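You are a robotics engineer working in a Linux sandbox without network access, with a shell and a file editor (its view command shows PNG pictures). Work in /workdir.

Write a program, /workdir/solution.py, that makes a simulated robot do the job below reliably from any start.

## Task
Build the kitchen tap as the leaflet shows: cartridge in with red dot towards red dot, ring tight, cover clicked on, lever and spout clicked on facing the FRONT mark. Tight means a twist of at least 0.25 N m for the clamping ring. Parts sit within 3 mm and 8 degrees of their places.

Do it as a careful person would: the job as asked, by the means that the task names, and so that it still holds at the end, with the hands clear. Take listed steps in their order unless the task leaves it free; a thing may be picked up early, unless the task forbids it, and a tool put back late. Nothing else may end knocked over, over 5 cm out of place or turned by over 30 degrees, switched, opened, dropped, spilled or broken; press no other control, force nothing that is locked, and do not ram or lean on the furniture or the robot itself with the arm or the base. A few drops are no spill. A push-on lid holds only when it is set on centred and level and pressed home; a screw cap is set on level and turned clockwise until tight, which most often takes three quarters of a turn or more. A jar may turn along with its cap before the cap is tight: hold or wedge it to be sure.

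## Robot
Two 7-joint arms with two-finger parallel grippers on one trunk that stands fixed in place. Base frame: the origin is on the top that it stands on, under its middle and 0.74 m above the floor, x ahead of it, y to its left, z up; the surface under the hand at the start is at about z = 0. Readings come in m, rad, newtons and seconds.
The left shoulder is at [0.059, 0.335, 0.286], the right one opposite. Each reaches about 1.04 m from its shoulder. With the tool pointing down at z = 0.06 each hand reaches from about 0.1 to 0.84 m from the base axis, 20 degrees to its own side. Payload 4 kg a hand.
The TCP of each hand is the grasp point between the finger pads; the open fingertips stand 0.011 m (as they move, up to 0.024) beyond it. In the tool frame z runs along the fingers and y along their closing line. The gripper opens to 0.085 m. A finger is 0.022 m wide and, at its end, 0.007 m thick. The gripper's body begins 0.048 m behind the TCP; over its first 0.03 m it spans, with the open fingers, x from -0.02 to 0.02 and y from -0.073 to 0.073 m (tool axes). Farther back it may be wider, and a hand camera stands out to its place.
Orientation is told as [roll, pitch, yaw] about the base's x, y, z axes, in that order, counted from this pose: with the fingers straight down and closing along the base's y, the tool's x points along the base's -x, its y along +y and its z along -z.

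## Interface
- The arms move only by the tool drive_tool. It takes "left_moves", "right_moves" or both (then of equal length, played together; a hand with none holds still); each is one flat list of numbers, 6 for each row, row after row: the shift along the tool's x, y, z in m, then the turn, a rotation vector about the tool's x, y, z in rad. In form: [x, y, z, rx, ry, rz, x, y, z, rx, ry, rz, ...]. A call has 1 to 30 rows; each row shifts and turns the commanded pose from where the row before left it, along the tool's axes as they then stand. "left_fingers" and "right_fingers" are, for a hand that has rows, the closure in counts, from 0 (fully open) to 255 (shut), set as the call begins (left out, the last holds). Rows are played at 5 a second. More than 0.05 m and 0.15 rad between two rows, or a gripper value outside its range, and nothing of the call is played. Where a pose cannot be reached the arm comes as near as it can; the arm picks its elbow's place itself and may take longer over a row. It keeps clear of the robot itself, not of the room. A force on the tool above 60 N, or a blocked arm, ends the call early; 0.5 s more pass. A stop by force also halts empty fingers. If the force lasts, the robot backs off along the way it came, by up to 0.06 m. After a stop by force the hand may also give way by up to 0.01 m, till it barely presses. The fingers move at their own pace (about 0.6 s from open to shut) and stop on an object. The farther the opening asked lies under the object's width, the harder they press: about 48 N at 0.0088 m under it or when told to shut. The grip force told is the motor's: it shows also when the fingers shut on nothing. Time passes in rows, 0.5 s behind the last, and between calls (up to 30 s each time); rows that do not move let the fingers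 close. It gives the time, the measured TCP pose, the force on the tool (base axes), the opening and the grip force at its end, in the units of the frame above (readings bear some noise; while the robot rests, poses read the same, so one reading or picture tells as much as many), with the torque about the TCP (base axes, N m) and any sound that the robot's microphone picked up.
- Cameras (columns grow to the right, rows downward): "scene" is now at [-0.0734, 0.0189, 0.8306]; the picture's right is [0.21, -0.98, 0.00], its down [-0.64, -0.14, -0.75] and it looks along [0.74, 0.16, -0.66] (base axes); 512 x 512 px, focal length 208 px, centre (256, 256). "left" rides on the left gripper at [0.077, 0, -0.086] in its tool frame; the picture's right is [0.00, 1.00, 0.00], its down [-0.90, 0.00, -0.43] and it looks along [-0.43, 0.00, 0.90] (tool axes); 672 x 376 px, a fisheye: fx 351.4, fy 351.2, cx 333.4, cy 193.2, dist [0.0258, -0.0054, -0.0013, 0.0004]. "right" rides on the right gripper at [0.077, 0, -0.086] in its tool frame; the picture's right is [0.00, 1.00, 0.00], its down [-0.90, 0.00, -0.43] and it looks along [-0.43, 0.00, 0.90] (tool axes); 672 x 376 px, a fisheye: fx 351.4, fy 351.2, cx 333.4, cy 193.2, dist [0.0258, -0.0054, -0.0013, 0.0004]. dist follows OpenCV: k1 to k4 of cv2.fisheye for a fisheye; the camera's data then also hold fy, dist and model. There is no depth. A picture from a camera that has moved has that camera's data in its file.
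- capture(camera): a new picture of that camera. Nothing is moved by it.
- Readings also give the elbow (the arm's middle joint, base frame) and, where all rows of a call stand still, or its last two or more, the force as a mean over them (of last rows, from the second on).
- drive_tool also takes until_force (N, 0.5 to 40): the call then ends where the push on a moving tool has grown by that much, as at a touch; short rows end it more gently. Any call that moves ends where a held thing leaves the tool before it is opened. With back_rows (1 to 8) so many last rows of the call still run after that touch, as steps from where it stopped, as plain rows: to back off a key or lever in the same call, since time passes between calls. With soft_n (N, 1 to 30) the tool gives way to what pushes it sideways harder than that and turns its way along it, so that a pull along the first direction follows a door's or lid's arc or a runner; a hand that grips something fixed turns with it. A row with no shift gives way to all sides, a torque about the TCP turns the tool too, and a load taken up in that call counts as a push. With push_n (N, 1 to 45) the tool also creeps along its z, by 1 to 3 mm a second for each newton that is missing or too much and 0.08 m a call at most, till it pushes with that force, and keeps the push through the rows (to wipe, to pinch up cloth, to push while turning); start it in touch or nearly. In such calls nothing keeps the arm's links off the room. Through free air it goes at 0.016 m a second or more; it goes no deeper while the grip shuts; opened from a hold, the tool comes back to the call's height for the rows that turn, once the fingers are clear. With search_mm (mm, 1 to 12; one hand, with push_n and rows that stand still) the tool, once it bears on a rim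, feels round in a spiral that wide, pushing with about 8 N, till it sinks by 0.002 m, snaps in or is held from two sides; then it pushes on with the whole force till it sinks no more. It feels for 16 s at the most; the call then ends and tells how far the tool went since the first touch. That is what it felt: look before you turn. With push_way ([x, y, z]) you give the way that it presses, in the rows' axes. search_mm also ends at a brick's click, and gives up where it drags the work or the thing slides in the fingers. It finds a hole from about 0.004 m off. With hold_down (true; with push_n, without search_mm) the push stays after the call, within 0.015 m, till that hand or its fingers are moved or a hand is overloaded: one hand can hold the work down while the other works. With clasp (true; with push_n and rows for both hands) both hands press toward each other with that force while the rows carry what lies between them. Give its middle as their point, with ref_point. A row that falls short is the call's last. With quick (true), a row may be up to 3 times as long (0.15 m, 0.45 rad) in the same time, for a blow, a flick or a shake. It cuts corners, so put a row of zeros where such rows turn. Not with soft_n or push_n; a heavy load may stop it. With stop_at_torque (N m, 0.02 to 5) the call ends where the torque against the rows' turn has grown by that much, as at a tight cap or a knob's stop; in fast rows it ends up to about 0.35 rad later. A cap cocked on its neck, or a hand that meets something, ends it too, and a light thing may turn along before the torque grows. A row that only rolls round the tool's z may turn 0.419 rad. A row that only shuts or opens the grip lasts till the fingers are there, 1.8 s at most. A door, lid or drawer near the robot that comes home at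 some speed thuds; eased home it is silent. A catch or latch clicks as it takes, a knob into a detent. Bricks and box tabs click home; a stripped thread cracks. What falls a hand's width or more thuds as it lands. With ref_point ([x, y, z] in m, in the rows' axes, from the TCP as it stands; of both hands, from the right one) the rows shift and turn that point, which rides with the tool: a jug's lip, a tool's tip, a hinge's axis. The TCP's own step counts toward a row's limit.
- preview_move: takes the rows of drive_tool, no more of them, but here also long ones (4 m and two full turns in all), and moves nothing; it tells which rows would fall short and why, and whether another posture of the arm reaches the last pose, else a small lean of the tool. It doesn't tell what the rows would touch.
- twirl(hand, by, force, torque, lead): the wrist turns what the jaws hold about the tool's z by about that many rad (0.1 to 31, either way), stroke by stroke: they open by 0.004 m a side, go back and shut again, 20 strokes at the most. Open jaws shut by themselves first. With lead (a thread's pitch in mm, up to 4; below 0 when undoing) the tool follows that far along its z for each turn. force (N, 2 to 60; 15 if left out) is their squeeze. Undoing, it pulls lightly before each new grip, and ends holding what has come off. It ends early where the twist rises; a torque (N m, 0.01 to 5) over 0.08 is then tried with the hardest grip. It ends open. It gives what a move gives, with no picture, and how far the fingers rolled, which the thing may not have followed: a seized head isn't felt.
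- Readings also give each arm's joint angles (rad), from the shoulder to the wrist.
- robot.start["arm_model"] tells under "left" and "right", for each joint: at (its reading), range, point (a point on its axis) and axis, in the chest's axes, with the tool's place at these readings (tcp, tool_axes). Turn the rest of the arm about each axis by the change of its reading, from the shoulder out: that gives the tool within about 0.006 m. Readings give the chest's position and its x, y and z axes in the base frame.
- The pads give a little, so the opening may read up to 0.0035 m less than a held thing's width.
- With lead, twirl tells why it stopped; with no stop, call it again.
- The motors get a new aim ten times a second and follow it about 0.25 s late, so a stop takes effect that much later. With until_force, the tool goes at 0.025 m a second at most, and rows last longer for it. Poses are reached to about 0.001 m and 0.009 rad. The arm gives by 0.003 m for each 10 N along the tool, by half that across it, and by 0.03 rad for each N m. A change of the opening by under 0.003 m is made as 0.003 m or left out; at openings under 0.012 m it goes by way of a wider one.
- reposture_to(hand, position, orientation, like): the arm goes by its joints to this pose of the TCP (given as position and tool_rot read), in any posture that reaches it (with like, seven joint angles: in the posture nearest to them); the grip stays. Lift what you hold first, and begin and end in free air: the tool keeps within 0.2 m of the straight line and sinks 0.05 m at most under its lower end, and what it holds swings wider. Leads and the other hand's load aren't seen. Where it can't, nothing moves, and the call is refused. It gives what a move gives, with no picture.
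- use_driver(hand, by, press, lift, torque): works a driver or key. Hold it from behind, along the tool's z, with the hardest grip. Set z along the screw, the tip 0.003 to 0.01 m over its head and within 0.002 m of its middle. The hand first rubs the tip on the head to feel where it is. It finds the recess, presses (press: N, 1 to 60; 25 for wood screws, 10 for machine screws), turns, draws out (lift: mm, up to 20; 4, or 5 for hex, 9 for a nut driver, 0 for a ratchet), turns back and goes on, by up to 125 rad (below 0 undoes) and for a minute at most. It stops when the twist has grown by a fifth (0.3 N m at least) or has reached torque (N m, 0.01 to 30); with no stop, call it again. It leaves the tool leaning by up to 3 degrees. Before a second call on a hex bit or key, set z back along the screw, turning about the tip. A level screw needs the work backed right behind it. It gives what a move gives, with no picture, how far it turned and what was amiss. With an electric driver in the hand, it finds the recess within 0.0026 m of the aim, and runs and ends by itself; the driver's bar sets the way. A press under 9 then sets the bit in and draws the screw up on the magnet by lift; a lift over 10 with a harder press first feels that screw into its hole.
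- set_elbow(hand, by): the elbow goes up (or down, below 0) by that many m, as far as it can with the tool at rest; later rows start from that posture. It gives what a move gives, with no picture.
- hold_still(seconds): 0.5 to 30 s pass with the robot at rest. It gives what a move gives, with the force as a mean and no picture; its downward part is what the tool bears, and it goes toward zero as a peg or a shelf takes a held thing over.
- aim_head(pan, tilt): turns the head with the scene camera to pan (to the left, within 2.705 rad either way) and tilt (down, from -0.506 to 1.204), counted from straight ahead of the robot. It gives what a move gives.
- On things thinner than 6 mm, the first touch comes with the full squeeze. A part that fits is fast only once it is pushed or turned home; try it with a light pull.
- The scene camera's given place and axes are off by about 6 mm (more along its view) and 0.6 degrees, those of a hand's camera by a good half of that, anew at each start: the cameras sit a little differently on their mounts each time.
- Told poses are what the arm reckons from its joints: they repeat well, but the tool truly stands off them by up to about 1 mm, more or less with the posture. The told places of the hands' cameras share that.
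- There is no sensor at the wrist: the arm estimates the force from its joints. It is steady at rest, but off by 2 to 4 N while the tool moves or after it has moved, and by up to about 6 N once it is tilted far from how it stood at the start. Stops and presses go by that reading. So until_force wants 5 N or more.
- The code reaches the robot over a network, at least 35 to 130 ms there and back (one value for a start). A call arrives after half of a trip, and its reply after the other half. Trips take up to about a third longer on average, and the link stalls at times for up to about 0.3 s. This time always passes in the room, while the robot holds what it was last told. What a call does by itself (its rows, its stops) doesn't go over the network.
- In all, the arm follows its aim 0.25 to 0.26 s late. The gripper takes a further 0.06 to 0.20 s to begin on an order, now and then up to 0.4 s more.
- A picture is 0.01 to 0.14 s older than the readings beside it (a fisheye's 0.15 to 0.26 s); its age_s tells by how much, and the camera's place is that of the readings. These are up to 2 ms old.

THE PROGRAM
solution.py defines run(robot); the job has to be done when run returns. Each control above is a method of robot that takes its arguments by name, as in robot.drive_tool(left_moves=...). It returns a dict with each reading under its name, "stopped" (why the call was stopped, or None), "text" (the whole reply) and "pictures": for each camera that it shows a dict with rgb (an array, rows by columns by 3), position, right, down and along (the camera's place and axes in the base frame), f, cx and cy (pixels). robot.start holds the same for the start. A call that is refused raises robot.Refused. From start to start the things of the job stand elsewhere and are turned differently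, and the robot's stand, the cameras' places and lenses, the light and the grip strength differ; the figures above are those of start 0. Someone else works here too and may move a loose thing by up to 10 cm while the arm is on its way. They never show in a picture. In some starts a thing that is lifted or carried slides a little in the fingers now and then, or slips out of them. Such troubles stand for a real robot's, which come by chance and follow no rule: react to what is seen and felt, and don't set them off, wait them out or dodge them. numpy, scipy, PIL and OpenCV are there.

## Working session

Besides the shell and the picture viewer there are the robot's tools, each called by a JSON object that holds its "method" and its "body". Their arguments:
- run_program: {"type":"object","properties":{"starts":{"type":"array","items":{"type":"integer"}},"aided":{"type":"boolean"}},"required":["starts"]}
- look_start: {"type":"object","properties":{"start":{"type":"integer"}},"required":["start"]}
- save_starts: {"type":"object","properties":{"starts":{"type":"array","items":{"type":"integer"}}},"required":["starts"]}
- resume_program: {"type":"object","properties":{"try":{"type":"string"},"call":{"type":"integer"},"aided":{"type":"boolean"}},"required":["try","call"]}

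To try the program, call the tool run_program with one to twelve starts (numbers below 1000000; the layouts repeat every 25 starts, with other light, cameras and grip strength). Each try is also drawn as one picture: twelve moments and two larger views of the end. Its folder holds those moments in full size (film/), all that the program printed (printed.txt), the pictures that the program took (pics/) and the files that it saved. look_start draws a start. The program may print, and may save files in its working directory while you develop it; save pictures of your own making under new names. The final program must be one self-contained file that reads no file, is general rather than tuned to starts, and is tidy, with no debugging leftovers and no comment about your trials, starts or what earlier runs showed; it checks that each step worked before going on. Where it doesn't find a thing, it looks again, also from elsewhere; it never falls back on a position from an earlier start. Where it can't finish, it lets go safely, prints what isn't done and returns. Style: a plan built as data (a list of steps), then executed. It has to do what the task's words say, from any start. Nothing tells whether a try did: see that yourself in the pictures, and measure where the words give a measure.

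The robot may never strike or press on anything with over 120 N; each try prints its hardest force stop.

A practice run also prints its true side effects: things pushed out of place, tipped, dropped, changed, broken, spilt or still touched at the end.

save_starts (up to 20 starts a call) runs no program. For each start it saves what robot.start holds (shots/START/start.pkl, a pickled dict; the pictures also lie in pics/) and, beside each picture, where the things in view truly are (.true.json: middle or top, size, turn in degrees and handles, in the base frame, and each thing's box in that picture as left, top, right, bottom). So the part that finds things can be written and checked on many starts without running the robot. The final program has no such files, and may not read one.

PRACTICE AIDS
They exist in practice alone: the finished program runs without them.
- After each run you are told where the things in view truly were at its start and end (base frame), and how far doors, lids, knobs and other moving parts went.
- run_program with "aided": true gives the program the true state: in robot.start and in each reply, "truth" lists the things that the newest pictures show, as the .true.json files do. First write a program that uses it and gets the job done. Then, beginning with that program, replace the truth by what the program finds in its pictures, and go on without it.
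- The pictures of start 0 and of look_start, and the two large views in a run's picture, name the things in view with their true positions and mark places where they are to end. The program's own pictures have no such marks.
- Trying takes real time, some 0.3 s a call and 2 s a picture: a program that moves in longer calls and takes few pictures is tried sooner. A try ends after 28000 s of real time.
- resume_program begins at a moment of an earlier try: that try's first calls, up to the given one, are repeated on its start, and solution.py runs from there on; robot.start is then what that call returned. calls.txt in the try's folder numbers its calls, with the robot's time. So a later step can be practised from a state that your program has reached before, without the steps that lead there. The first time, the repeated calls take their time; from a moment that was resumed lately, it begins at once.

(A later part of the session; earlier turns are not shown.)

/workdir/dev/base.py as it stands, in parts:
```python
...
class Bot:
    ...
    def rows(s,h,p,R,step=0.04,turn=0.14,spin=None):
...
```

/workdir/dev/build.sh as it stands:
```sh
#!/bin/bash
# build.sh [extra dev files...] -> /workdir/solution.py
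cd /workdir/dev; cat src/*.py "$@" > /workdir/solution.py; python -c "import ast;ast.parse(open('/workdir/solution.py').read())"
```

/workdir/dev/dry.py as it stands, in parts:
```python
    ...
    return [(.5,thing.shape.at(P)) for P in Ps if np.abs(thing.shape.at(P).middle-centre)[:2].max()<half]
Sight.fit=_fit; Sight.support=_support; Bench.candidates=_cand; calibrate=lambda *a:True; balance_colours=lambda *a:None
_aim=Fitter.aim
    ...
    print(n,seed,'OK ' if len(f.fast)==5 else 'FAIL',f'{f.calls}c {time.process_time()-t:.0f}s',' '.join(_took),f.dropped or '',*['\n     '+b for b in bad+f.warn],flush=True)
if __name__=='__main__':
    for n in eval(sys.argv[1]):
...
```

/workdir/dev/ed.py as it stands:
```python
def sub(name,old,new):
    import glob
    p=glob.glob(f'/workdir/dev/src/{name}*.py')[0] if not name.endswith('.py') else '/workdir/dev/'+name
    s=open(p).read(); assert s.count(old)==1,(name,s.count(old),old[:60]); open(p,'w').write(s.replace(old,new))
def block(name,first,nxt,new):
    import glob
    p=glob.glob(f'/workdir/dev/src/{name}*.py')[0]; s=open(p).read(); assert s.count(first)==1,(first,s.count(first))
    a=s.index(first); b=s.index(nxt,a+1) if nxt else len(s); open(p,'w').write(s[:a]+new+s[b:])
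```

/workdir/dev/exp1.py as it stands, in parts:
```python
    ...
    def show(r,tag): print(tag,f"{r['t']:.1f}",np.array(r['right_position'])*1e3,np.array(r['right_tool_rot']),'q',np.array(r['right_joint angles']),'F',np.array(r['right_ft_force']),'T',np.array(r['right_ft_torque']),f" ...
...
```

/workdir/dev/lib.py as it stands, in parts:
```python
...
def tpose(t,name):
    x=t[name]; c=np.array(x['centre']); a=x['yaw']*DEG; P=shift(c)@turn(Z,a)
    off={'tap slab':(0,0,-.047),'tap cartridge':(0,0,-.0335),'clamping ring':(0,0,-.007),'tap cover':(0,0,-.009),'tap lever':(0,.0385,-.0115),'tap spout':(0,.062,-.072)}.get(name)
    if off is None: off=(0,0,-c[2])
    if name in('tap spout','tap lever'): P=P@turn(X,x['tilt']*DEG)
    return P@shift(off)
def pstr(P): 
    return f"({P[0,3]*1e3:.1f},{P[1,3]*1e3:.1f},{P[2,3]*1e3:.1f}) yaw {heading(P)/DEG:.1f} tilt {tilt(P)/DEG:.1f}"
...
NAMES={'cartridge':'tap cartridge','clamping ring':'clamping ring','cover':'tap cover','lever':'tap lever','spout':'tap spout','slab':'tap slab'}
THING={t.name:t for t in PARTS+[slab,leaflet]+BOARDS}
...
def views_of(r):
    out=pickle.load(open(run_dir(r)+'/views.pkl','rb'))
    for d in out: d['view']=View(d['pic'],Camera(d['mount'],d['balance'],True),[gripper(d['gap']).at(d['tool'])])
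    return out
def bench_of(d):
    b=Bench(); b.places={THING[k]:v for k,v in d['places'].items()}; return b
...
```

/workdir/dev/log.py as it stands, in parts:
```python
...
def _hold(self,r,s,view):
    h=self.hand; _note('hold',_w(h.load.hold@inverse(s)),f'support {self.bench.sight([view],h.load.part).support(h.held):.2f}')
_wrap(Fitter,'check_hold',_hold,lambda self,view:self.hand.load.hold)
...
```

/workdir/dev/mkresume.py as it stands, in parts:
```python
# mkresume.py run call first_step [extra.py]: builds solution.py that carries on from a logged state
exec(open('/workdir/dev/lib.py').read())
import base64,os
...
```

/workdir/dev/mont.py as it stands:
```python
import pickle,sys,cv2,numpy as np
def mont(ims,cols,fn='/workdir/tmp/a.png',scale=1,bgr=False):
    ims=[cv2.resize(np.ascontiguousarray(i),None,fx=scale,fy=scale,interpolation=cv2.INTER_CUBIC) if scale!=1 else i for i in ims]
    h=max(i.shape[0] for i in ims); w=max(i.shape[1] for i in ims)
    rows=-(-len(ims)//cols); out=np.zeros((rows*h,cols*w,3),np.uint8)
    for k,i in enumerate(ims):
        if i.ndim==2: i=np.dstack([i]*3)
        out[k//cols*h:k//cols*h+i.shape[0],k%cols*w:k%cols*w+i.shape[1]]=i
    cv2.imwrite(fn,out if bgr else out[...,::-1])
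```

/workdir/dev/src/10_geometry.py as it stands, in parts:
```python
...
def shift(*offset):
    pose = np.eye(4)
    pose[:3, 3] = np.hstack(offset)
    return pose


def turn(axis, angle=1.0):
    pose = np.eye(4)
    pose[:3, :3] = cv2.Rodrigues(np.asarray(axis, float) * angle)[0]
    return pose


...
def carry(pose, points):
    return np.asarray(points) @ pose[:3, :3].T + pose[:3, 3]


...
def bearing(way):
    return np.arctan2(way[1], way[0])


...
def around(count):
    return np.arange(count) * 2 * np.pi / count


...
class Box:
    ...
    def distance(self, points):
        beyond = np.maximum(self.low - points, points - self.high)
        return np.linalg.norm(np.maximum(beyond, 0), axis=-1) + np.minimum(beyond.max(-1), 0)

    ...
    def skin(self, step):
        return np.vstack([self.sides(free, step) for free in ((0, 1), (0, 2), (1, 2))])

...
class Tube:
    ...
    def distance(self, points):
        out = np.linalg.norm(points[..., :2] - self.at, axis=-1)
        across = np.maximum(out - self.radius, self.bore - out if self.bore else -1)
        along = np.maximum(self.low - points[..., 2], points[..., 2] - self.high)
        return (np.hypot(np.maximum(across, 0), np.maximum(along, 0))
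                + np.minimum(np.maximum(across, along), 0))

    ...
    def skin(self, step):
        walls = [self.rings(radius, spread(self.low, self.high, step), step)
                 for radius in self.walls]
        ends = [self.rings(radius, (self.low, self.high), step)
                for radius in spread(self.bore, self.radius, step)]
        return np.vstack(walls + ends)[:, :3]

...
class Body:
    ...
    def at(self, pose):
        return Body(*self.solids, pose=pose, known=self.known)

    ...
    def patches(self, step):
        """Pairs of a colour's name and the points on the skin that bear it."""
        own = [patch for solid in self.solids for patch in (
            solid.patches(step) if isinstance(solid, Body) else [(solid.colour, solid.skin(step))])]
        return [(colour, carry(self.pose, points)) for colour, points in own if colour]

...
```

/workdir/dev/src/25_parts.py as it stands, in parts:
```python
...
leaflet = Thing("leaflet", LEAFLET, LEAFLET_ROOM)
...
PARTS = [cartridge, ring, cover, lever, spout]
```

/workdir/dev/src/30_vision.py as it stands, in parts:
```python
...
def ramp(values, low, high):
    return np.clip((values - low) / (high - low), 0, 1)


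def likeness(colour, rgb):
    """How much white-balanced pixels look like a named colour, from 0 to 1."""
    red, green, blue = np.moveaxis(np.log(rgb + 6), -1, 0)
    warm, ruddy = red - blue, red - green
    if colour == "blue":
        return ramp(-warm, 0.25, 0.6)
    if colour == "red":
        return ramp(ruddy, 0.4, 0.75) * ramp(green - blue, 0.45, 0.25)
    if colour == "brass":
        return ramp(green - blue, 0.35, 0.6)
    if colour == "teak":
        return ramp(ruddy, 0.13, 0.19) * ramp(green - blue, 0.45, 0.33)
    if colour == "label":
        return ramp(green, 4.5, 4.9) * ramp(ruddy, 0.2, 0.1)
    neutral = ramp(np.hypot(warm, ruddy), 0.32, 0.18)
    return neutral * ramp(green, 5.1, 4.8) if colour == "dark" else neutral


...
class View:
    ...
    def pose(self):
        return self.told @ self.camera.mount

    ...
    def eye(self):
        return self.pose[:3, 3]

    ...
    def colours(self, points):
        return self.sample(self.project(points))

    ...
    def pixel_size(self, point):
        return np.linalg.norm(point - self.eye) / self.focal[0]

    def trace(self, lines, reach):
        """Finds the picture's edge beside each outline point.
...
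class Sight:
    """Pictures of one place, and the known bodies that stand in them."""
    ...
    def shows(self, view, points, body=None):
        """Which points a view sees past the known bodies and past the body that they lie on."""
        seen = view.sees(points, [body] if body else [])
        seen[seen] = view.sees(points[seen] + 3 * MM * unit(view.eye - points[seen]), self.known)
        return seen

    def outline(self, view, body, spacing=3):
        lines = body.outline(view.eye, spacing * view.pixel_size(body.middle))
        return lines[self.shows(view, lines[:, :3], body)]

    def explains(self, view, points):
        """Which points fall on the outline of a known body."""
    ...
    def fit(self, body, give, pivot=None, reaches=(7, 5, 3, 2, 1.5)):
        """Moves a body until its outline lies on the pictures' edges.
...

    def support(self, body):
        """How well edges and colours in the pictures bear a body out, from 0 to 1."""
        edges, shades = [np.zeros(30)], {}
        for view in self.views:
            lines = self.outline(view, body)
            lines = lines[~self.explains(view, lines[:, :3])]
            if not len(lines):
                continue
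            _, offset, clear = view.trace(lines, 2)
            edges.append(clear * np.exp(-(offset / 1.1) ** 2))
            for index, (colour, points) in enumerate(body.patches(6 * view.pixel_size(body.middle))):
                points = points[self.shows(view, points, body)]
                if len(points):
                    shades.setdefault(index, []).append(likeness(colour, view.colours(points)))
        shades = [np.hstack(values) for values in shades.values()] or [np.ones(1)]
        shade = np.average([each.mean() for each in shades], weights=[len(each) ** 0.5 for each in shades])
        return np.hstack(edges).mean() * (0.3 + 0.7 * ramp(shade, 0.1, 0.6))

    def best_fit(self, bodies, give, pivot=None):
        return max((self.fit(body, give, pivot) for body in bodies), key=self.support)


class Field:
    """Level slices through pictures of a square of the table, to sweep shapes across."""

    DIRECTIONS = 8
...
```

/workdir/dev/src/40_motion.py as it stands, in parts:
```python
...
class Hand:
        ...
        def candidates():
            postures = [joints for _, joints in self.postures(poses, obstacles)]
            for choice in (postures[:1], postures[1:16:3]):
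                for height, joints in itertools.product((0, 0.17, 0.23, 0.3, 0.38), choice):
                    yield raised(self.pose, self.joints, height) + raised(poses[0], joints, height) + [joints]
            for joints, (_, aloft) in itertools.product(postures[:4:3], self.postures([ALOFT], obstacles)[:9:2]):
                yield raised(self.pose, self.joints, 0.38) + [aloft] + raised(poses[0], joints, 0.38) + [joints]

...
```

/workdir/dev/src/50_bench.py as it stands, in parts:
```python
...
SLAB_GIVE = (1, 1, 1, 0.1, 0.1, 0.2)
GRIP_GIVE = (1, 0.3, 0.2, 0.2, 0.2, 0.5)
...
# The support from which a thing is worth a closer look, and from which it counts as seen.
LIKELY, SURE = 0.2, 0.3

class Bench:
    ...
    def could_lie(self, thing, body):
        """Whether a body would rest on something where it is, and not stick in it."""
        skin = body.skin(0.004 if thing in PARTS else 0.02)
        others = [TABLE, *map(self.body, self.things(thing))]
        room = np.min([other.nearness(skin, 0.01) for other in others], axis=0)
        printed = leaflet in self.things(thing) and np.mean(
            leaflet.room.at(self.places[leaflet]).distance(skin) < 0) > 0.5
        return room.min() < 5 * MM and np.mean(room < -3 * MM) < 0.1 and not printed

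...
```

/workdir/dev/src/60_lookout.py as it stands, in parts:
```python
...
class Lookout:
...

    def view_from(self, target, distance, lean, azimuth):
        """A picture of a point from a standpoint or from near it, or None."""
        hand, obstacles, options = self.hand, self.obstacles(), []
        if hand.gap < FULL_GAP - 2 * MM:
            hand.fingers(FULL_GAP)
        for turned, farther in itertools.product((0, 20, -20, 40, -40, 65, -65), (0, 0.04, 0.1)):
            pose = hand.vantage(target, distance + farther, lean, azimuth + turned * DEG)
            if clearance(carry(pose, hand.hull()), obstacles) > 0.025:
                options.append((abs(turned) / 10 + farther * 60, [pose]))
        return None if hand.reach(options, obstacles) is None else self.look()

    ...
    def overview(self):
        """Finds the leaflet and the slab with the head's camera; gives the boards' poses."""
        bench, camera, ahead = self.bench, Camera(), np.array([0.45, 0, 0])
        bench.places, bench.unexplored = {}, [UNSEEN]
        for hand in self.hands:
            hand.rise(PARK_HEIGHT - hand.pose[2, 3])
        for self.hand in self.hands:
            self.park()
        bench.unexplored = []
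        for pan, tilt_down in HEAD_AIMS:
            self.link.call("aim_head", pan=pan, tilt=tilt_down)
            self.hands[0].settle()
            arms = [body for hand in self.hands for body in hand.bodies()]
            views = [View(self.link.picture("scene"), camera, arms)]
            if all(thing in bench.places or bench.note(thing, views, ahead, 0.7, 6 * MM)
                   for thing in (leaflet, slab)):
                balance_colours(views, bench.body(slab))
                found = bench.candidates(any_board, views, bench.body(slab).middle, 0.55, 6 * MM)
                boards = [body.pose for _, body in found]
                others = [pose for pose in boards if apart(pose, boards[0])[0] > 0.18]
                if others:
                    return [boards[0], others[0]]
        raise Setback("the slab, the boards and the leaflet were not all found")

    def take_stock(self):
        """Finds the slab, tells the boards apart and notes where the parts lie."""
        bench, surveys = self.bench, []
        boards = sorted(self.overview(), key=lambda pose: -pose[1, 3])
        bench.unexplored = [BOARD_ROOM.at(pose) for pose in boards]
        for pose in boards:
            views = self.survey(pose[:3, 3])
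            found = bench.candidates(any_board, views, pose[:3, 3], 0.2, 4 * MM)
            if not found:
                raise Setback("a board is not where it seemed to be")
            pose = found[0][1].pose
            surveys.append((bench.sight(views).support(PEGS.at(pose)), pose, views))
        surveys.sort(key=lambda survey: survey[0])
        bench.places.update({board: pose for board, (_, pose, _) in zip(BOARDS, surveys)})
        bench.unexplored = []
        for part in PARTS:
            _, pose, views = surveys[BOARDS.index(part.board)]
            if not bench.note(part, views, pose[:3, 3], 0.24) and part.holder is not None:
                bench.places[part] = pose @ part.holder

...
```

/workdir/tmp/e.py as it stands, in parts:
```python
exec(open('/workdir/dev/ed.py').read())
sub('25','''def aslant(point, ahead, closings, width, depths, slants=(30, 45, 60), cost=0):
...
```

View /workdir/runs/027_start52/film.png

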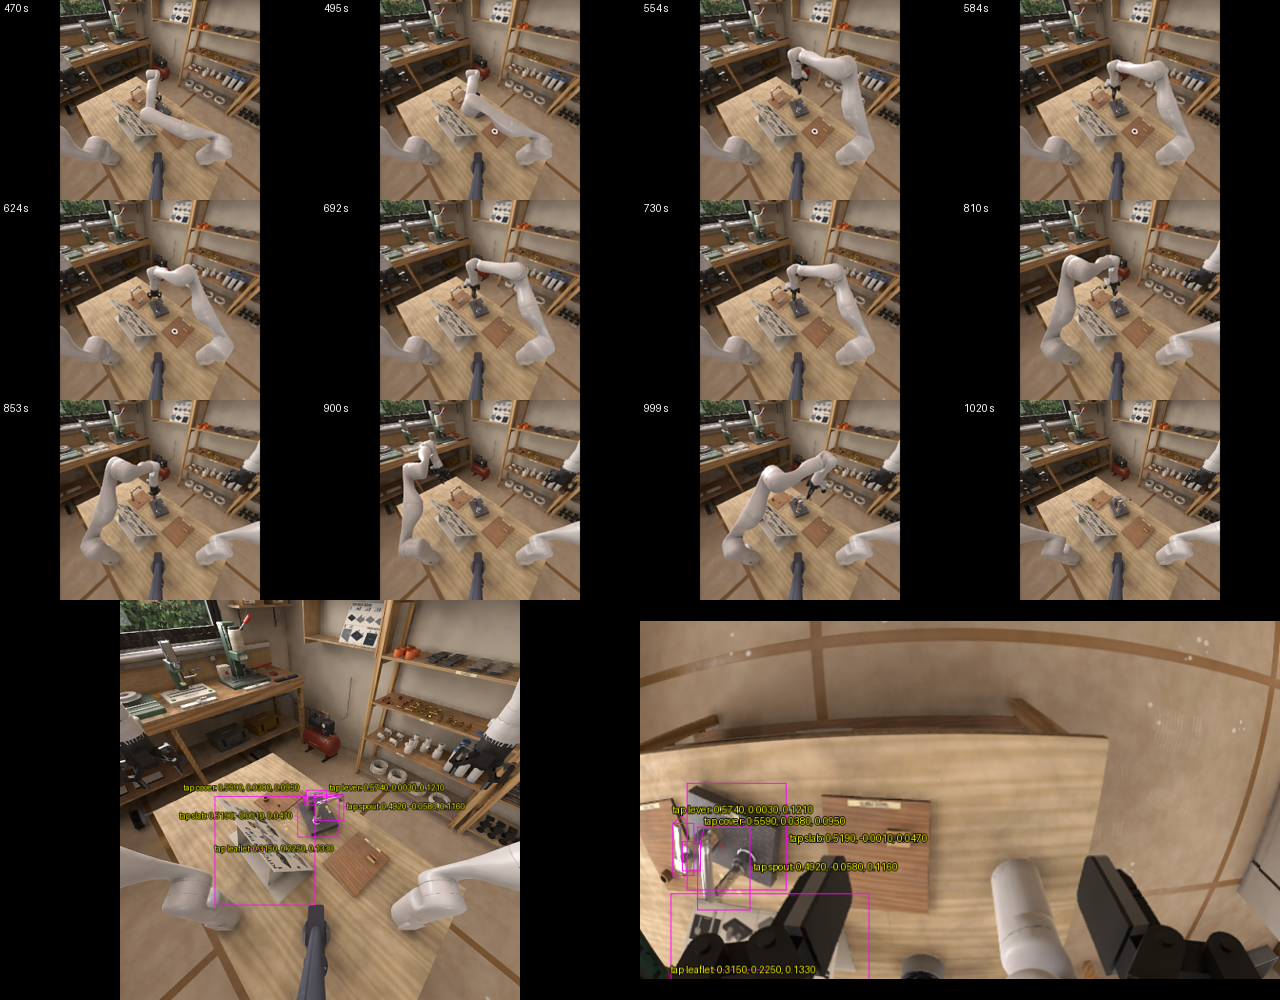

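```bash
cd /workdir; cat > dev/groups.py <<'E'
# groups of consecutive free-hand views with the parts' true poses refined
exec(open('/workdir/dev/lib.py').read())
def groups(r):
    V=views_of(r); out=[]
    for d in V:
        if d['load'] or 'view_from' not in d['by'] : out.append([]); continue
        v=d['view']; hit=v.eye+v.pose[:3,2]*(0.03-v.eye[2])/v.pose[2,2]; d['hit']=hit
        if out and out[-1] and out[-1][-1]['side']==d['side'] and np.linalg.norm(out[-1][-1]['hit']-hit)<.15 and d['call']-out[-1][-1]['call']<6 and abs(out[-1][-1]['view'].eye[2]-v.eye[2])<.04: out[-1].append(d)
        else: out.append([d])
    return [g for g in out if len(g)>=2]
def parts_of(sight,body):
    edges,shades=[np.zeros(30)],{}
    for view in sight.views:
        lines=sight.outline(view,body); lines=lines[~sight.explains(view,lines[:,:3])]
        if not len(lines): continue
        _,o,c=view.trace(lines,2); edges.append(c*np.exp(-(o/1.1)**2))
        for i,(colour,P) in enumerate(body.patches(6*view.pixel_size(body.middle))):
            P=P[sight.shows(view,P,body)]
            if len(P): shades.setdefault((i,colour),[]).append(view.colours(P))
    return np.hstack(edges),{k:np.vstack(v) for k,v in shades.items()}
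if __name__=='__main__':
    LIKELY=.1; rows=[]
    for r in sys.argv[2:]:
        for g in groups(r):
            d=g[-1]; b=bench_of(d)
            if spout_board not in b.places: continue
            views=[x['view'] for x in g]; centre=np.mean([x['hit'] for x in g],0); wide=views[0].eye[2]>.3
            for p in PARTS:
                t=d['truth'].get(NAMES[p.name])
                if t is None: continue
                dist=np.linalg.norm(np.array(t['centre'])[:2]-centre[:2])
                if not(dist<.08 or wide and p in(cover,lever,spout) and len(rows)%2): continue
                if t['centre'][2]>.06 and p is not spout and any(d['truth'][NAMES[q.name]]['centre'][2]>.085 for q in PARTS[PARTS.index(p)+1:4] if NAMES[q.name] in d['truth']): continue
                sight=b.sight(views,p)
                for s,body in b.candidates(p,views,centre,.24 if wide else .11)[:3]:
                    off={'cartridge':(0,0,.0335),'clamping ring':(0,0,.007),'cover':(0,0,.009),'lever':(0,-.0385,.0115),'spout':(0,-.062,.074)}[p.name]
                    err=np.linalg.norm(carry(body.pose,off)-t['centre'])
                    rows.append((r,d['call'],p.name,wide,err,s,body.pose,*parts_of(sight,body)))
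        pickle.dump(rows,open(sys.argv[1],'wb'))
E
export OMP_NUM_THREADS=1; (timeout 560 python dev/groups.py tmp/g0.pkl 022_start51 022_start59 & timeout 560 python dev/groups.py tmp/g1.pkl 022_start55 022_start52; wait); ls -la tmp/g?.pkl
```

```text
-rw-r--r-- 1 agent agent 718780 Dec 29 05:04 tmp/g0.pkl
-rw-r--r-- 1 agent agent 342038 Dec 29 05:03 tmp/g1.pkl
```

```bash
cd /workdir; cat > tmp/v.py <<'E'
exec(open('/workdir/dev/lib.py').read())
R=pickle.load(open('tmp/g0.pkl','rb'))+pickle.load(open('tmp/g1.pkl','rb'))
for name in ('spout','lever','cover'):
  for r,call,n,wide,err,s,pose,E,S in R:
    if n==name and (err<.012 or s>.17):
        G=np.vstack([v for k,v in S.items() if k[1]=='grey'] or [np.zeros((1,3))]); nt=likeness('grey',G); 
        print(r[-2:],call,n,'wide' if wide else 'near','TRUE ' if err<.012 else 'false',f's {s:.2f} edge {E.mean():.2f} grey {nt.mean():.2f} notdark {(nt-likeness("dark",G)).mean():.2f} lum {np.percentile(G[:,1],[10,50,90]).round()}',*[f'brass {likeness("brass",v).mean():.2f}/{len(v)}' for k,v in S.items() if k[1]=='brass'],pstr(pose))
E
python tmp/v.py | cut -c1-170 | head -130
```

```text
51 414 spout wide TRUE  s 0.31 edge 0.40 grey 0.42 notdark 0.24 lum [ 70. 100. 207.] brass 0.55/85 (569.6,292.1,25.8) yaw 96.8 tilt 93.0
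51 414 spout wide false s 0.26 edge 0.26 grey 0.95 notdark 0.84 lum [139. 174. 209.] brass 0.00/15 (471.6,437.4,47.8) yaw -46.6 tilt 92.4
51 414 spout wide false s 0.25 edge 0.25 grey 0.98 notdark 0.89 lum [146. 176. 215.] brass 0.00/56 (457.1,242.1,38.0) yaw -147.1 tilt 91.0
51 426 spout near false s 0.22 edge 0.22 grey 0.87 notdark 0.61 lum [ 59. 177. 199.] brass 0.00/29 (546.6,332.0,1.4) yaw -38.5 tilt 4.8
51 426 spout near false s 0.20 edge 0.20 grey 0.93 notdark 0.46 lum [ 62. 140. 210.] brass 0.00/29 (501.7,341.1,39.9) yaw 25.0 tilt 5.4
51 426 spout near false s 0.17 edge 0.23 grey 0.42 notdark 0.18 lum [ 75. 129. 187.] (613.6,271.7,-1.4) yaw -39.7 tilt 4.2
51 435 spout wide TRUE  s 0.37 edge 0.41 grey 0.61 notdark 0.40 lum [ 64. 125. 189.] brass 0.07/8 (569.1,291.8,22.0) yaw 95.9 tilt 91.1
51 435 spout wide false s 0.23 edge 0.25 grey 0.71 notdark 0.52 lum [ 94. 150. 177.] brass 0.02/35 (533.1,136.0,2.1) yaw -44.4 tilt 87.2
51 435 spout wide TRUE  s 0.22 edge 0.28 grey 0.57 notdark 0.37 lum [ 61. 136. 214.] brass 0.00/18 (714.3,170.1,35.6) yaw -176.3 tilt 97.2
51 464 spout near TRUE  s 0.31 edge 0.33 grey 0.60 notdark 0.40 lum [ 55. 112. 227.] brass 0.44/119 (568.3,290.3,22.7) yaw 94.6 tilt 94.8
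51 464 spout near false s 0.22 edge 0.25 grey 0.64 notdark 0.56 lum [120. 161. 185.] brass 0.00/108 (533.5,134.1,12.1) yaw 133.7 tilt 90.4
51 464 spout near false s 0.20 edge 0.20 grey 0.79 notdark 0.51 lum [ 54. 165. 193.] brass 0.00/38 (481.8,269.3,-2.7) yaw 111.7 tilt 2.3
51 487 spout near TRUE  s 0.36 edge 0.42 grey 0.50 notdark 0.27 lum [ 68. 102. 200.] brass 0.46/59 (568.9,291.5,24.9) yaw 97.0 tilt 92.8
51 487 spout near false s 0.23 edge 0.23 grey 0.94 notdark 0.39 lum [ 54. 116. 188.] brass 0.00/23 (530.5,317.0,-6.9) yaw 25.2 tilt 4.5
51 487 spout near false s 0.21 edge 0.21 grey 0.83 notdark 0.38 lum [ 57. 129. 181.] brass 0.00/17 (536.9,284.5,-2.1) yaw 24.7 tilt 2.4
51 508 spout near TRUE  s 0.34 edge 0.41 grey 0.49 notdark 0.25 lum [ 65.  96. 192.] brass 0.46/59 (568.9,291.2,24.8) yaw 97.0 tilt 92.7
51 508 spout near false s 0.24 edge 0.31 grey 0.57 notdark 0.36 lum [ 56. 111. 218.] brass 0.00/60 (712.9,171.5,9.9) yaw -175.3 tilt 89.7
51 508 spout near false s 0.22 edge 0.22 grey 0.95 notdark 0.36 lum [ 52. 107. 182.] brass 0.00/23 (527.8,318.2,-4.1) yaw 25.6 tilt 3.9
51 538 spout near false s 0.29 edge 0.30 grey 0.58 notdark 0.32 lum [ 70. 140. 188.] (612.7,271.5,-2.0) yaw -49.1 tilt 2.2
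51 538 spout near false s 0.24 edge 0.25 grey 0.57 notdark 0.40 lum [ 64. 137. 193.] (431.8,306.4,21.6) yaw 8.0 tilt 90.1
51 576 spout near false s 0.25 edge 0.28 grey 0.66 notdark 0.64 lum [138. 165. 224.] brass 0.00/23 (468.2,229.1,3.5) yaw -136.0 tilt 84.5
51 576 spout near false s 0.20 edge 0.20 grey 0.80 notdark 0.41 lum [ 55. 150. 189.] brass 0.00/44 (532.4,168.9,45.8) yaw 122.6 tilt 92.5
51 576 spout near false s 0.18 edge 0.28 grey 0.43 notdark 0.36 lum [107. 160. 189.] brass 0.00/37 (468.9,259.3,49.0) yaw 41.5 tilt 92.8
55 568 spout wide TRUE  s 0.43 edge 0.56 grey 0.45 notdark 0.34 lum [115. 153. 221.] brass 0.00/3 (627.4,293.7,21.4) yaw 52.1 tilt 8.5
55 568 spout wide false s 0.25 edge 0.25 grey 0.90 notdark 0.20 lum [ 94. 122. 140.] brass 0.00/36 (594.9,60.1,50.6) yaw -37.9 tilt 97.8
55 568 spout wide false s 0.24 edge 0.24 grey 0.97 notdark 0.94 lum [184. 220. 242.] brass 0.00/56 (437.1,238.9,46.9) yaw -135.0 tilt 90.0
55 649 spout wide TRUE  s 0.43 edge 0.55 grey 0.47 notdark 0.35 lum [109. 152. 208.] brass 0.00/7 (626.9,294.0,22.0) yaw 52.2 tilt 8.9
55 649 spout wide false s 0.29 edge 0.29 grey 0.83 notdark 0.08 lum [ 92. 110. 147.] brass 0.00/8 (530.3,-79.5,56.0) yaw -137.3 tilt 100.8
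55 649 spout wide false s 0.27 edge 0.27 grey 0.85 notdark 0.12 lum [ 91. 112. 147.] brass 0.00/17 (402.1,53.7,57.0) yaw 44.2 tilt 102.0
51 286 lever near TRUE  s 0.55 edge 0.55 grey 0.80 notdark 0.50 lum [ 83. 143. 160.] (556.1,199.8,17.7) yaw 41.8 tilt 1.7
51 286 lever near false s 0.38 edge 0.46 grey 0.43 notdark 0.34 lum [130. 147. 172.] (621.8,129.0,7.3) yaw -138.3 tilt 6.7
51 286 lever near false s 0.32 edge 0.32 grey 0.60 notdark 0.55 lum [117. 169. 186.] (472.9,221.0,12.4) yaw 142.3 tilt 18.5
51 435 lever wide false s 0.51 edge 0.51 grey 0.93 notdark 0.69 lum [103. 155. 178.] (329.9,137.1,23.7) yaw -38.6 tilt 113.5
51 435 lever wide TRUE  s 0.50 edge 0.50 grey 1.00 notdark 0.71 lum [ 98. 170. 231.] (506.0,-18.0,108.5) yaw -57.5 tilt 0.5
51 435 lever wide false s 0.47 edge 0.47 grey 0.93 notdark 0.75 lum [114. 166. 181.] (264.2,74.6,23.5) yaw 122.6 tilt 112.9
51 475 lever wide false s 0.36 edge 0.36 grey 0.98 notdark 0.84 lum [123. 167. 181.] (539.7,331.3,0.2) yaw -46.4 tilt 2.1
51 475 lever wide false s 0.34 edge 0.34 grey 0.64 notdark 0.38 lum [ 58. 105. 225.] (683.0,195.3,15.4) yaw -89.6 tilt 19.6
51 475 lever wide false s 0.28 edge 0.28 grey 0.93 notdark 0.75 lum [125. 159. 183.] (518.0,291.5,10.8) yaw 41.9 tilt 91.6
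51 499 lever wide false s 0.41 edge 0.41 grey 0.58 notdark 0.34 lum [ 74. 110. 190.] (596.3,146.0,20.2) yaw 98.6 tilt 89.5
51 499 lever wide false s 0.33 edge 0.33 grey 1.00 notdark 0.72 lum [ 57. 171. 197.] (465.6,285.3,27.5) yaw 133.0 tilt 64.6
51 499 lever wide false s 0.33 edge 0.34 grey 0.54 notdark 0.31 lum [ 60. 104. 222.] (579.7,170.2,7.5) yaw -171.7 tilt 6.0
51 526 lever wide TRUE  s 0.53 edge 0.53 grey 0.90 notdark 0.46 lum [ 86. 129. 237.] (506.4,-17.5,109.3) yaw -57.5 tilt 0.5
51 526 lever wide false s 0.47 edge 0.47 grey 0.97 notdark 0.84 lum [133. 174. 199.] (401.0,209.2,14.9) yaw 132.4 tilt 116.5
51 526 lever wide false s 0.45 edge 0.45 grey 0.86 notdark 0.69 lum [124. 155. 194.] (381.9,189.4,14.0) yaw 130.9 tilt 107.2
51 547 lever wide false s 0.50 edge 0.50 grey 0.87 notdark 0.63 lum [121. 145. 175.] (381.3,189.1,15.6) yaw -43.0 tilt 110.1
51 547 lever wide false s 0.50 edge 0.50 grey 0.94 notdark 0.72 lum [113. 155. 177.] (329.2,139.9,16.9) yaw -43.5 tilt 113.5
51 547 lever wide TRUE  s 0.48 edge 0.48 grey 1.00 notdark 0.73 lum [103. 170. 237.] (506.0,-17.7,109.0) yaw -57.1 tilt 0.5
51 590 lever wide false s 0.42 edge 0.42 grey 0.69 notdark 0.45 lum [ 85. 125. 235.] (601.6,170.2,6.5) yaw 99.5 tilt 8.6
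51 590 lever wide false s 0.41 edge 0.41 grey 0.62 notdark 0.44 lum [ 57. 115. 235.] (688.9,187.5,11.1) yaw -80.5 tilt 17.6
51 590 lever wide false s 0.32 edge 0.32 grey 0.98 notdark 0.80 lum [ 74. 172. 190.] (539.2,330.3,-3.1) yaw -45.5 tilt 5.6
59 288 lever near TRUE  s 0.52 edge 0.52 grey 0.66 notdark 0.41 lum [ 86. 125. 235.] (598.9,237.2,18.9) yaw 40.1 tilt 1.2
59 288 lever near false s 0.23 edge 0.25 grey 0.48 notdark 0.32 lum [106. 128. 234.] (588.0,261.6,18.7) yaw 38.5 tilt 13.9
59 288 lever near false s 0.22 edge 0.24 grey 0.48 notdark 0.30 lum [109. 129. 235.] (650.4,178.8,55.6) yaw 172.1 tilt 174.3
55 399 lever near TRUE  s 0.56 edge 0.56 grey 0.78 notdark 0.75 lum [ 93. 190. 254.] (587.2,210.8,17.9) yaw 52.9 tilt 2.6
55 399 lever near false s 0.30 edge 0.34 grey 0.52 notdark 0.50 lum [143. 162. 254.] (566.1,226.6,17.1) yaw 51.7 tilt 4.5
55 399 lever near false s 0.29 edge 0.40 grey 0.36 notdark 0.35 lum [131. 149. 254.] (668.1,154.6,7.5) yaw -127.4 tilt 2.1
55 580 lever wide TRUE  s 0.50 edge 0.50 grey 0.98 notdark 0.86 lum [129. 230. 255.] (551.5,-6.9,109.1) yaw -47.8 tilt 0.4
55 580 lever wide false s 0.34 edge 0.36 grey 0.60 notdark 0.58 lum [138. 163. 212.] (370.8,180.5,30.7) yaw -42.0 tilt 102.6
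55 580 lever wide false s 0.33 edge 0.33 grey 0.70 notdark 0.70 lum [163. 186. 208.] (386.2,156.4,5.8) yaw 137.3 tilt 33.2
55 658 lever wide TRUE  s 0.49 edge 0.49 grey 1.00 notdark 0.97 lum [166. 237. 255.] (551.7,-7.1,108.8) yaw -47.7 tilt 1.1
55 658 lever wide false s 0.37 edge 0.37 grey 0.71 notdark 0.70 lum [152. 180. 196.] (368.1,134.4,11.3) yaw 147.4 tilt 26.5
55 658 lever wide false s 0.33 edge 0.33 grey 0.63 notdark 0.61 lum [149. 174. 193.] (326.2,94.5,8.3) yaw 138.0 tilt 22.8
52 353 lever near TRUE  s 0.55 edge 0.55 grey 0.74 notdark 0.40 lum [ 68. 119. 236.] (585.5,213.2,18.1) yaw 49.9 tilt 1.4
52 353 lever near false s 0.25 edge 0.28 grey 0.47 notdark 0.22 lum [ 96. 133. 145.] (488.4,220.7,11.5) yaw 151.0 tilt 18.3
52 353 lever near false s 0.24 edge 0.32 grey 0.36 notdark 0.28 lum [ 95. 107. 237.] (659.1,156.4,11.9) yaw -135.8 tilt 12.9
51 213 cover near TRUE  s 0.55 edge 0.56 grey 0.63 notdark 0.31 lum [ 74. 115. 177.] (236.5,-161.9,8.8) yaw 0.0 tilt 0.2
59 216 cover near TRUE  s 0.53 edge 0.53 grey 0.63 notdark 0.12 lum [ 63.  94. 136.] (249.6,-129.7,8.1) yaw 0.1 tilt 0.3
55 328 cover near TRUE  s 0.54 edge 0.54 grey 0.63 notdark 0.40 lum [ 78. 115. 250.] (269.0,-126.6,8.1) yaw 0.1 tilt 0.5
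52 281 cover near TRUE  s 0.56 edge 0.56 grey 0.67 notdark 0.30 lum [ 67. 115. 175.] (252.3,-144.3,9.5) yaw 0.0 tilt 0.5
```

```bash
cd /workdir; cat > tmp/v.py <<'E'
exec(open('/workdir/dev/groups.py').read().split("if __name__")[0])
R=pickle.load(open('tmp/g0.pkl','rb'))+pickle.load(open('tmp/g1.pkl','rb'))
G={}
for r in {x[0] for x in R}:
    for g in groups(r): G[r,g[-1]['call']]=g
out=[]
for r,call,n,wide,err,s,pose,E,S in R:
    g=G[r,call]; b=bench_of(g[-1]); p=THING[n]; sight=b.sight([x['view'] for x in g],p); body=p.shape.at(pose); rows=[]
    for k,view in enumerate(sight.views):
        L=sight.outline(view,body); L=L[~sight.explains(view,L[:,:3])]
        if not len(L): continue
        a,o,c=view.trace(L,2); rows.append(np.c_[carry(body.back,L[:,:3]),L[:,3:]@pose[:3,:3],a,c*np.exp(-(o/1.1)**2),np.full(len(L),k)])
    inroom=np.mean(leaflet.room.at(b.places[leaflet]).distance(body.skin(.004))<0)
    out.append((r,call,n,wide,err,s,pose,np.vstack(rows),S,inroom))
pickle.dump(out,open('tmp/g2.pkl','wb'))
E
python tmp/v.py; cat > tmp/w.py <<'E'
exec(open('/workdir/dev/lib.py').read())
R=pickle.load(open('tmp/g2.pkl','rb'))
def geo(e,bins):
    n=np.bincount(bins); m=(np.bincount(bins,e)+.1*5)/(n+5); return np.exp(np.average(np.log(m),weights=np.sqrt(n)))
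def colour(S,agg):
    v=[likeness(k[1],x) for k,x in S.items()] or [np.ones(1)]
    m=np.array([x.mean() for x in v]); w=np.array([min(len(x),30) for x in v])
    if agg=='mean': return .3+.7*np.average(m,weights=w)
    return np.exp(np.average(np.log(.3+.7*ramp(m,.1,.6)),weights=w))
M={'plain':lambda A:A[:,8].mean(),'dir3':lambda A:geo(A[:,8],np.abs(A[:,3:6]).argmax(1)),
 'img4':lambda A:geo(A[:,8],(A[:,9]*4+np.rint(np.arctan2(A[:,7],A[:,6])/np.pi*4)%4).astype(int))}
for name in ('spout','lever','cover','cartridge','clamping ring'):
  for k,f in M.items():
   for agg in('mean','geo'):
    T=[f(x[7])*colour(x[8],agg) for x in R if x[2]==name and x[4]<.008]; F=[f(x[7])*colour(x[8],agg) for x in R if x[2]==name and x[4]>.015 and x[9]<.3]
    print(name,k,agg,'true',np.sort(T)[:5],f'{np.median(T):.2f}','false',np.sort(F)[::-1][:6])
print([(x[0],x[1],round(x[5],2),round(x[9],2)) for x in R if x[2]=='lever' and x[4]>.015 and x[5]>.33])
E
python tmp/w.py
```

```text
spout plain mean true [0.16 0.22 0.26 0.27 0.28] 0.27 false [0.25 0.23 0.2  0.17 0.16 0.16]
spout plain geo true [0.19 0.3  0.34 0.34 0.35] 0.35 false [0.31 0.26 0.19 0.18 0.15 0.15]
spout dir3 mean true [0.15 0.21 0.25 0.26 0.27] 0.26 false [0.22 0.21 0.18 0.16 0.16 0.14]
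spout dir3 geo true [0.17 0.28 0.32 0.33 0.34] 0.33 false [0.28 0.22 0.18 0.17 0.14 0.14]
spout img4 mean true [0.14 0.19 0.23 0.24 0.25] 0.25 false [0.2  0.18 0.16 0.14 0.14 0.14]
spout img4 geo true [0.16 0.25 0.3  0.31 0.31] 0.31 false [0.28 0.18 0.17 0.15 0.13 0.12]
lever plain mean true [0.44 0.49 0.5  0.51 0.51] 0.51 false [0.5  0.5  0.48 0.47 0.47 0.41]
lever plain geo true [0.48 0.5  0.51 0.52 0.52] 0.52 false [0.53 0.52 0.52 0.5  0.49 0.46]
lever dir3 mean true [0.42 0.46 0.49 0.49 0.5 ] 0.50 false [0.4  0.4  0.4  0.38 0.33 0.32]
lever dir3 geo true [0.46 0.5  0.51 0.52 0.52] 0.52 false [0.44 0.43 0.42 0.39 0.36 0.35]
lever img4 mean true [0.41 0.46 0.46 0.47 0.47] 0.47 false [0.35 0.33 0.32 0.31 0.27 0.26]
lever img4 geo true [0.45 0.46 0.48 0.48 0.48] 0.48 false [0.39 0.35 0.34 0.32 0.31 0.27]
cover plain mean true [0.38 0.39 0.4  0.41] 0.39 false []
cover plain geo true [0.33 0.34 0.35 0.39] 0.34 false []
cover dir3 mean true [0.36 0.37 0.38 0.4 ] 0.37 false []
cover dir3 geo true [0.31 0.32 0.33 0.37] 0.33 false []
cover img4 mean true [0.36 0.37 0.38 0.39] 0.37 false []
cover img4 geo true [0.31 0.32 0.33 0.37] 0.32 false []
cartridge plain mean true [0.46 0.49 0.5  0.51 0.51] 0.51 false [0.14 0.13 0.13 0.13 0.11 0.1 ]
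cartridge plain geo true [0.51 0.54 0.56 0.57 0.59] 0.57 false [0.12 0.12 0.12 0.11 0.11 0.11]
cartridge dir3 mean true [0.45 0.48 0.49 0.5  0.51] 0.50 false [0.13 0.13 0.13 0.12 0.11 0.1 ]
cartridge dir3 geo true [0.5  0.53 0.55 0.55 0.58] 0.55 false [0.12 0.11 0.11 0.11 0.11 0.11]
cartridge img4 mean true [0.43 0.46 0.46 0.47 0.48] 0.47 false [0.12 0.12 0.12 0.12 0.1  0.1 ]
cartridge img4 geo true [0.47 0.51 0.52 0.53 0.54] 0.53 false [0.11 0.11 0.11 0.11 0.1  0.1 ]
clamping ring plain mean true [0.43 0.48 0.55 0.58 0.6 ] 0.59 false [0.22 0.13 0.12 0.12 0.11 0.1 ]
clamping ring plain geo true [0.51 0.56 0.6  0.63 0.66] 0.64 false [0.22 0.15 0.13 0.13 0.12 0.12]
clamping ring dir3 mean true [0.4  0.46 0.51 0.54 0.56] 0.55 false [0.16 0.12 0.12 0.11 0.11 0.1 ]
clamping ring dir3 geo true [0.48 0.54 0.56 0.59 0.61] 0.60 false [0.16 0.14 0.13 0.12 0.12 0.12]
clamping ring img4 mean true [0.38 0.44 0.52 0.54 0.56] 0.55 false [0.11 0.1  0.1  0.1  0.09 0.09]
clamping ring img4 geo true [0.46 0.51 0.57 0.59 0.62] 0.60 false [0.12 0.11 0.11 0.11 0.1  0.1 ]
[('022_start51', 286, np.float64(0.38), np.float64(0.0)), ('022_start51', 435, np.float64(0.51), np.float64(0.17)), ('022_start51', 435, np.float64(0.47), np.float64(0.19)), ('022_start51', 475, np.float64(0.36), np.float64(0.49)), ('022_start51', 475, np.float64(0.34), np.float64(0.0)), ('022_start51', 499, np.float64(0.41), np.float64(0.0)), ('022_start51', 499, np.float64(0.33), np.float64(0.23)), ('022_start51', 526, np.float64(0.47), np.float64(0.24)), ('022_start51', 526, np.float64(0.45), np.float64(0.19)), ('022_start51', 547, np.float64(0.5), np.float64(0.2)), ('022_start51', 547, np.float64(0.5), np.float64(0.24)), ('022_start51', 590, np.float64(0.42), np.float64(0.0)), ('022_start51', 590, np.float64(0.41), np.float64(0.0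)), ('022_start55', 580, np.float64(0.34), np.float64(0.23)), ('022_start55', 580, np.float64(0.33), np.float64(0.4)), ('022_start55', 658, np.float64(0.37), np.float64(0.46)), ('022_start55', 658, np.float64(0.33), np.float64(0.26))]
```

```bash
cd /workdir; python - <<'E'
exec(open('/workdir/dev/ed.py').read())
block('30','''    def support(self, body):''','''    def best_fit(''','''    def support(self, body):
        """How well the pictures bear a body out, from 0 to 1.

        Edges of every direction and patches of every colour have to agree with it.
        """
        edges, shades = [], {}
        for view in self.views:
            lines = self.outline(view, body)
            lines = lines[~self.explains(view, lines[:, :3])]
            if not len(lines):
                continue
            across, offset, clear = view.trace(lines, 2)
            directions = np.rint(bearing(across.T) / np.pi * 4) % 4
            edges += [(clear * np.exp(-(offset / 1.1) ** 2))[directions == each] for each in range(4)]
            for colour, points in body.patches(6 * view.pixel_size(body.middle)):
                points = points[self.shows(view, points, body)]
                if len(points):
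                    shades.setdefault(colour, []).extend(likeness(colour, view.colours(points)))
        if not edges:
            return 0
        return (geometric_mean([((each.sum() + 0.5) / (len(each) + 5), len(each) ** 0.5) for each in edges])
                * geometric_mean([(0.3 + 0.7 * ramp(np.mean(each), 0.1, 0.5), min(len(each), 30))
                                  for each in shades.values()] + [(1, 10)]))

''')
sub('30','''def likeness(''','''def geometric_mean(weighted):
    values, weights = np.transpose(weighted)
    return np.exp(np.average(np.log(values), weights=weights))


def likeness(''')
sub('50','LIKELY, SURE = 0.2, 0.3','LIKELY, SURE = 0.17, 0.26')
sub('50','''distance(skin) < 0) > 0.5''','''distance(skin) < 0) > 0.15''')
sub('60','''        bench, surveys = self.bench, []
        boards = sorted(self.overview(), key=lambda pose: -pose[1, 3])
''','''        bench, surveys = self.bench, []
        boards = sorted(self.overview(), key=lambda pose: -pose[1, 3])
        rough = bench.body(slab).middle
''')
sub('60','''        bench.unexplored = []
        for part in PARTS:''','''        bench.places[leaflet] = shift(bench.body(slab).middle - rough) @ bench.places[leaflet]
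        bench.unexplored = []
        for part in PARTS:''')
E
cat > tmp/v.py <<'E'
exec(open('/workdir/dev/groups.py').read().split("if __name__")[0])
R=pickle.load(open('tmp/g2.pkl','rb'))
G={}
for r in {x[0] for x in R}:
    for g in groups(r): G[r,g[-1]['call']]=g
res={}
for r,call,n,wide,err,s,pose,A,S,inroom in R:
    g=G[r,call]; b=bench_of(g[-1]); p=THING[n]; sight=b.sight([x['view'] for x in g],p); body=p.shape.at(pose)
    if err<.008: res.setdefault((n,'true'),[]).append(sight.support(body))
    elif err>.015 and inroom<.15: res.setdefault((n,'false'),[]).append(sight.support(body))
    if n=='cartridge' and err<.008: res.setdefault((n,'spun'),[]).append(max(sight.support(body.at(pose@turn(Z,a))) for a in around(4)[1:])/sight.support(body))
for k in sorted(res): print(k,np.sort(res[k])[::1 if k[1]=='true' else -1][:8],f'{np.median(res[k]):.2f}')
H={}
for r in {x[0] for x in R}:
    for d in views_of(r):
        if d['load']:
            p=THING[d['load'][0]]; b=bench_of(d); s=b.sight([d['view']],p); body=s.fit(p.shape.at(d['tool']@d['load'][1]),GRIP_GIVE,d['tool']); H.setdefault(p.name,[]).append(s.support(body))
            if 'aim' in d['by']:
                s=b.sight([d['view']],slab,p,more=[body]); H.setdefault('slab',[]).append(s.support(s.fit(b.body(slab),SLAB_GIVE)))
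for k in H: print('held',k,np.sort(H[k])[:8],f'{np.median(H[k]):.2f}')
E
python tmp/v.py; dev/build.sh log.py
```

```text
('cartridge', 'false') [0.11 0.11 0.11 0.1  0.1  0.1  0.09] 0.10
('cartridge', 'spun') [0.75 0.74 0.74 0.73 0.73 0.71 0.69] 0.73
('cartridge', 'true') [0.47 0.51 0.53 0.55 0.56 0.57 0.59] 0.55
('clamping ring', 'false') [0.15 0.15 0.14 0.14 0.14 0.12] 0.14
('clamping ring', 'true') [0.49 0.57 0.58 0.59 0.62 0.62 0.63 0.71] 0.60
('cover', 'true') [0.53 0.54 0.55 0.56] 0.55
('lever', 'false') [0.3  0.29 0.28 0.28 0.27 0.26 0.25 0.25] 0.25
('lever', 'true') [0.46 0.48 0.48 0.48 0.49 0.51 0.54 0.55] 0.49
('spout', 'false') [0.29 0.2  0.19 0.16 0.14 0.14 0.14 0.13] 0.14
('spout', 'true') [0.18 0.27 0.31 0.34 0.37 0.39 0.39 0.44] 0.36
held cartridge [0.42 0.44 0.48 0.49 0.51 0.53 0.55 0.58] 0.58
held slab [0.51 0.52 0.54 0.55 0.55 0.57 0.57 0.57] 0.61
held clamping ring [0.28 0.47 0.48 0.5  0.51 0.54 0.54 0.55] 0.57
held cover [0.43 0.45 0.53 0.53 0.53 0.54 0.56 0.56] 0.56
held lever [0.43 0.53 0.54 0.54 0.55 0.6  0.6  0.61] 0.61
held spout [0.19 0.21 0.22 0.22 0.23 0.24 0.25 0.25] 0.28
```

```bash
cd /workdir; python - <<'E'
exec(open('/workdir/dev/ed.py').read())
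block('30','''    def support(self, body):''','''    def best_fit(''','''    def edge_support(self, body):
        """How well the pictures' edges, in every direction, bear a body out; from 0 to 1."""
        groups = [(0.1, 0.1)]
        for view in self.views:
            lines = self.outline(view, body)
            lines = lines[~self.explains(view, lines[:, :3])]
            if len(lines):
                across, offset, clear = view.trace(lines, 2)
                directions = np.rint(bearing(across.T) / np.pi * 4) % 4
                for direction in range(4):
                    marks = (clear * np.exp(-(offset / 1.1) ** 2))[directions == direction]
                    groups.append(((marks.sum() + 0.5) / (len(marks) + 5), len(marks) ** 0.5))
        return geometric_mean(groups)

    def support(self, body):
        """The edges' support, lessened for each of the body's colours that does not show."""
        shades = {}
        for view in self.views:
            for colour, points in body.patches(6 * view.pixel_size(body.middle)):
                points = points[self.shows(view, points, body)]
                if len(points):
                    shades.setdefault(colour, []).extend(likeness(colour, view.colours(points)))
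        return self.edge_support(body) * geometric_mean([(1, 10)] + [
            (0.3 + 0.7 * ramp(np.mean(marks), 0.1, 0.5), min(len(marks), 30)) for marks in shades.values()])

''')
import re
p='/workdir/dev/src/70_fitter.py'; s=open(p).read(); s=s.replace('sight.support(','sight.edge_support('); open(p,'w').write(s)
sub('log.py','.support(h.held)','.edge_support(h.held)')
sub('dry.py','Sight.support=_support;','Sight.support=Sight.edge_support=_support;')
E
dev/build.sh log.py
```

```text
(no output)
```

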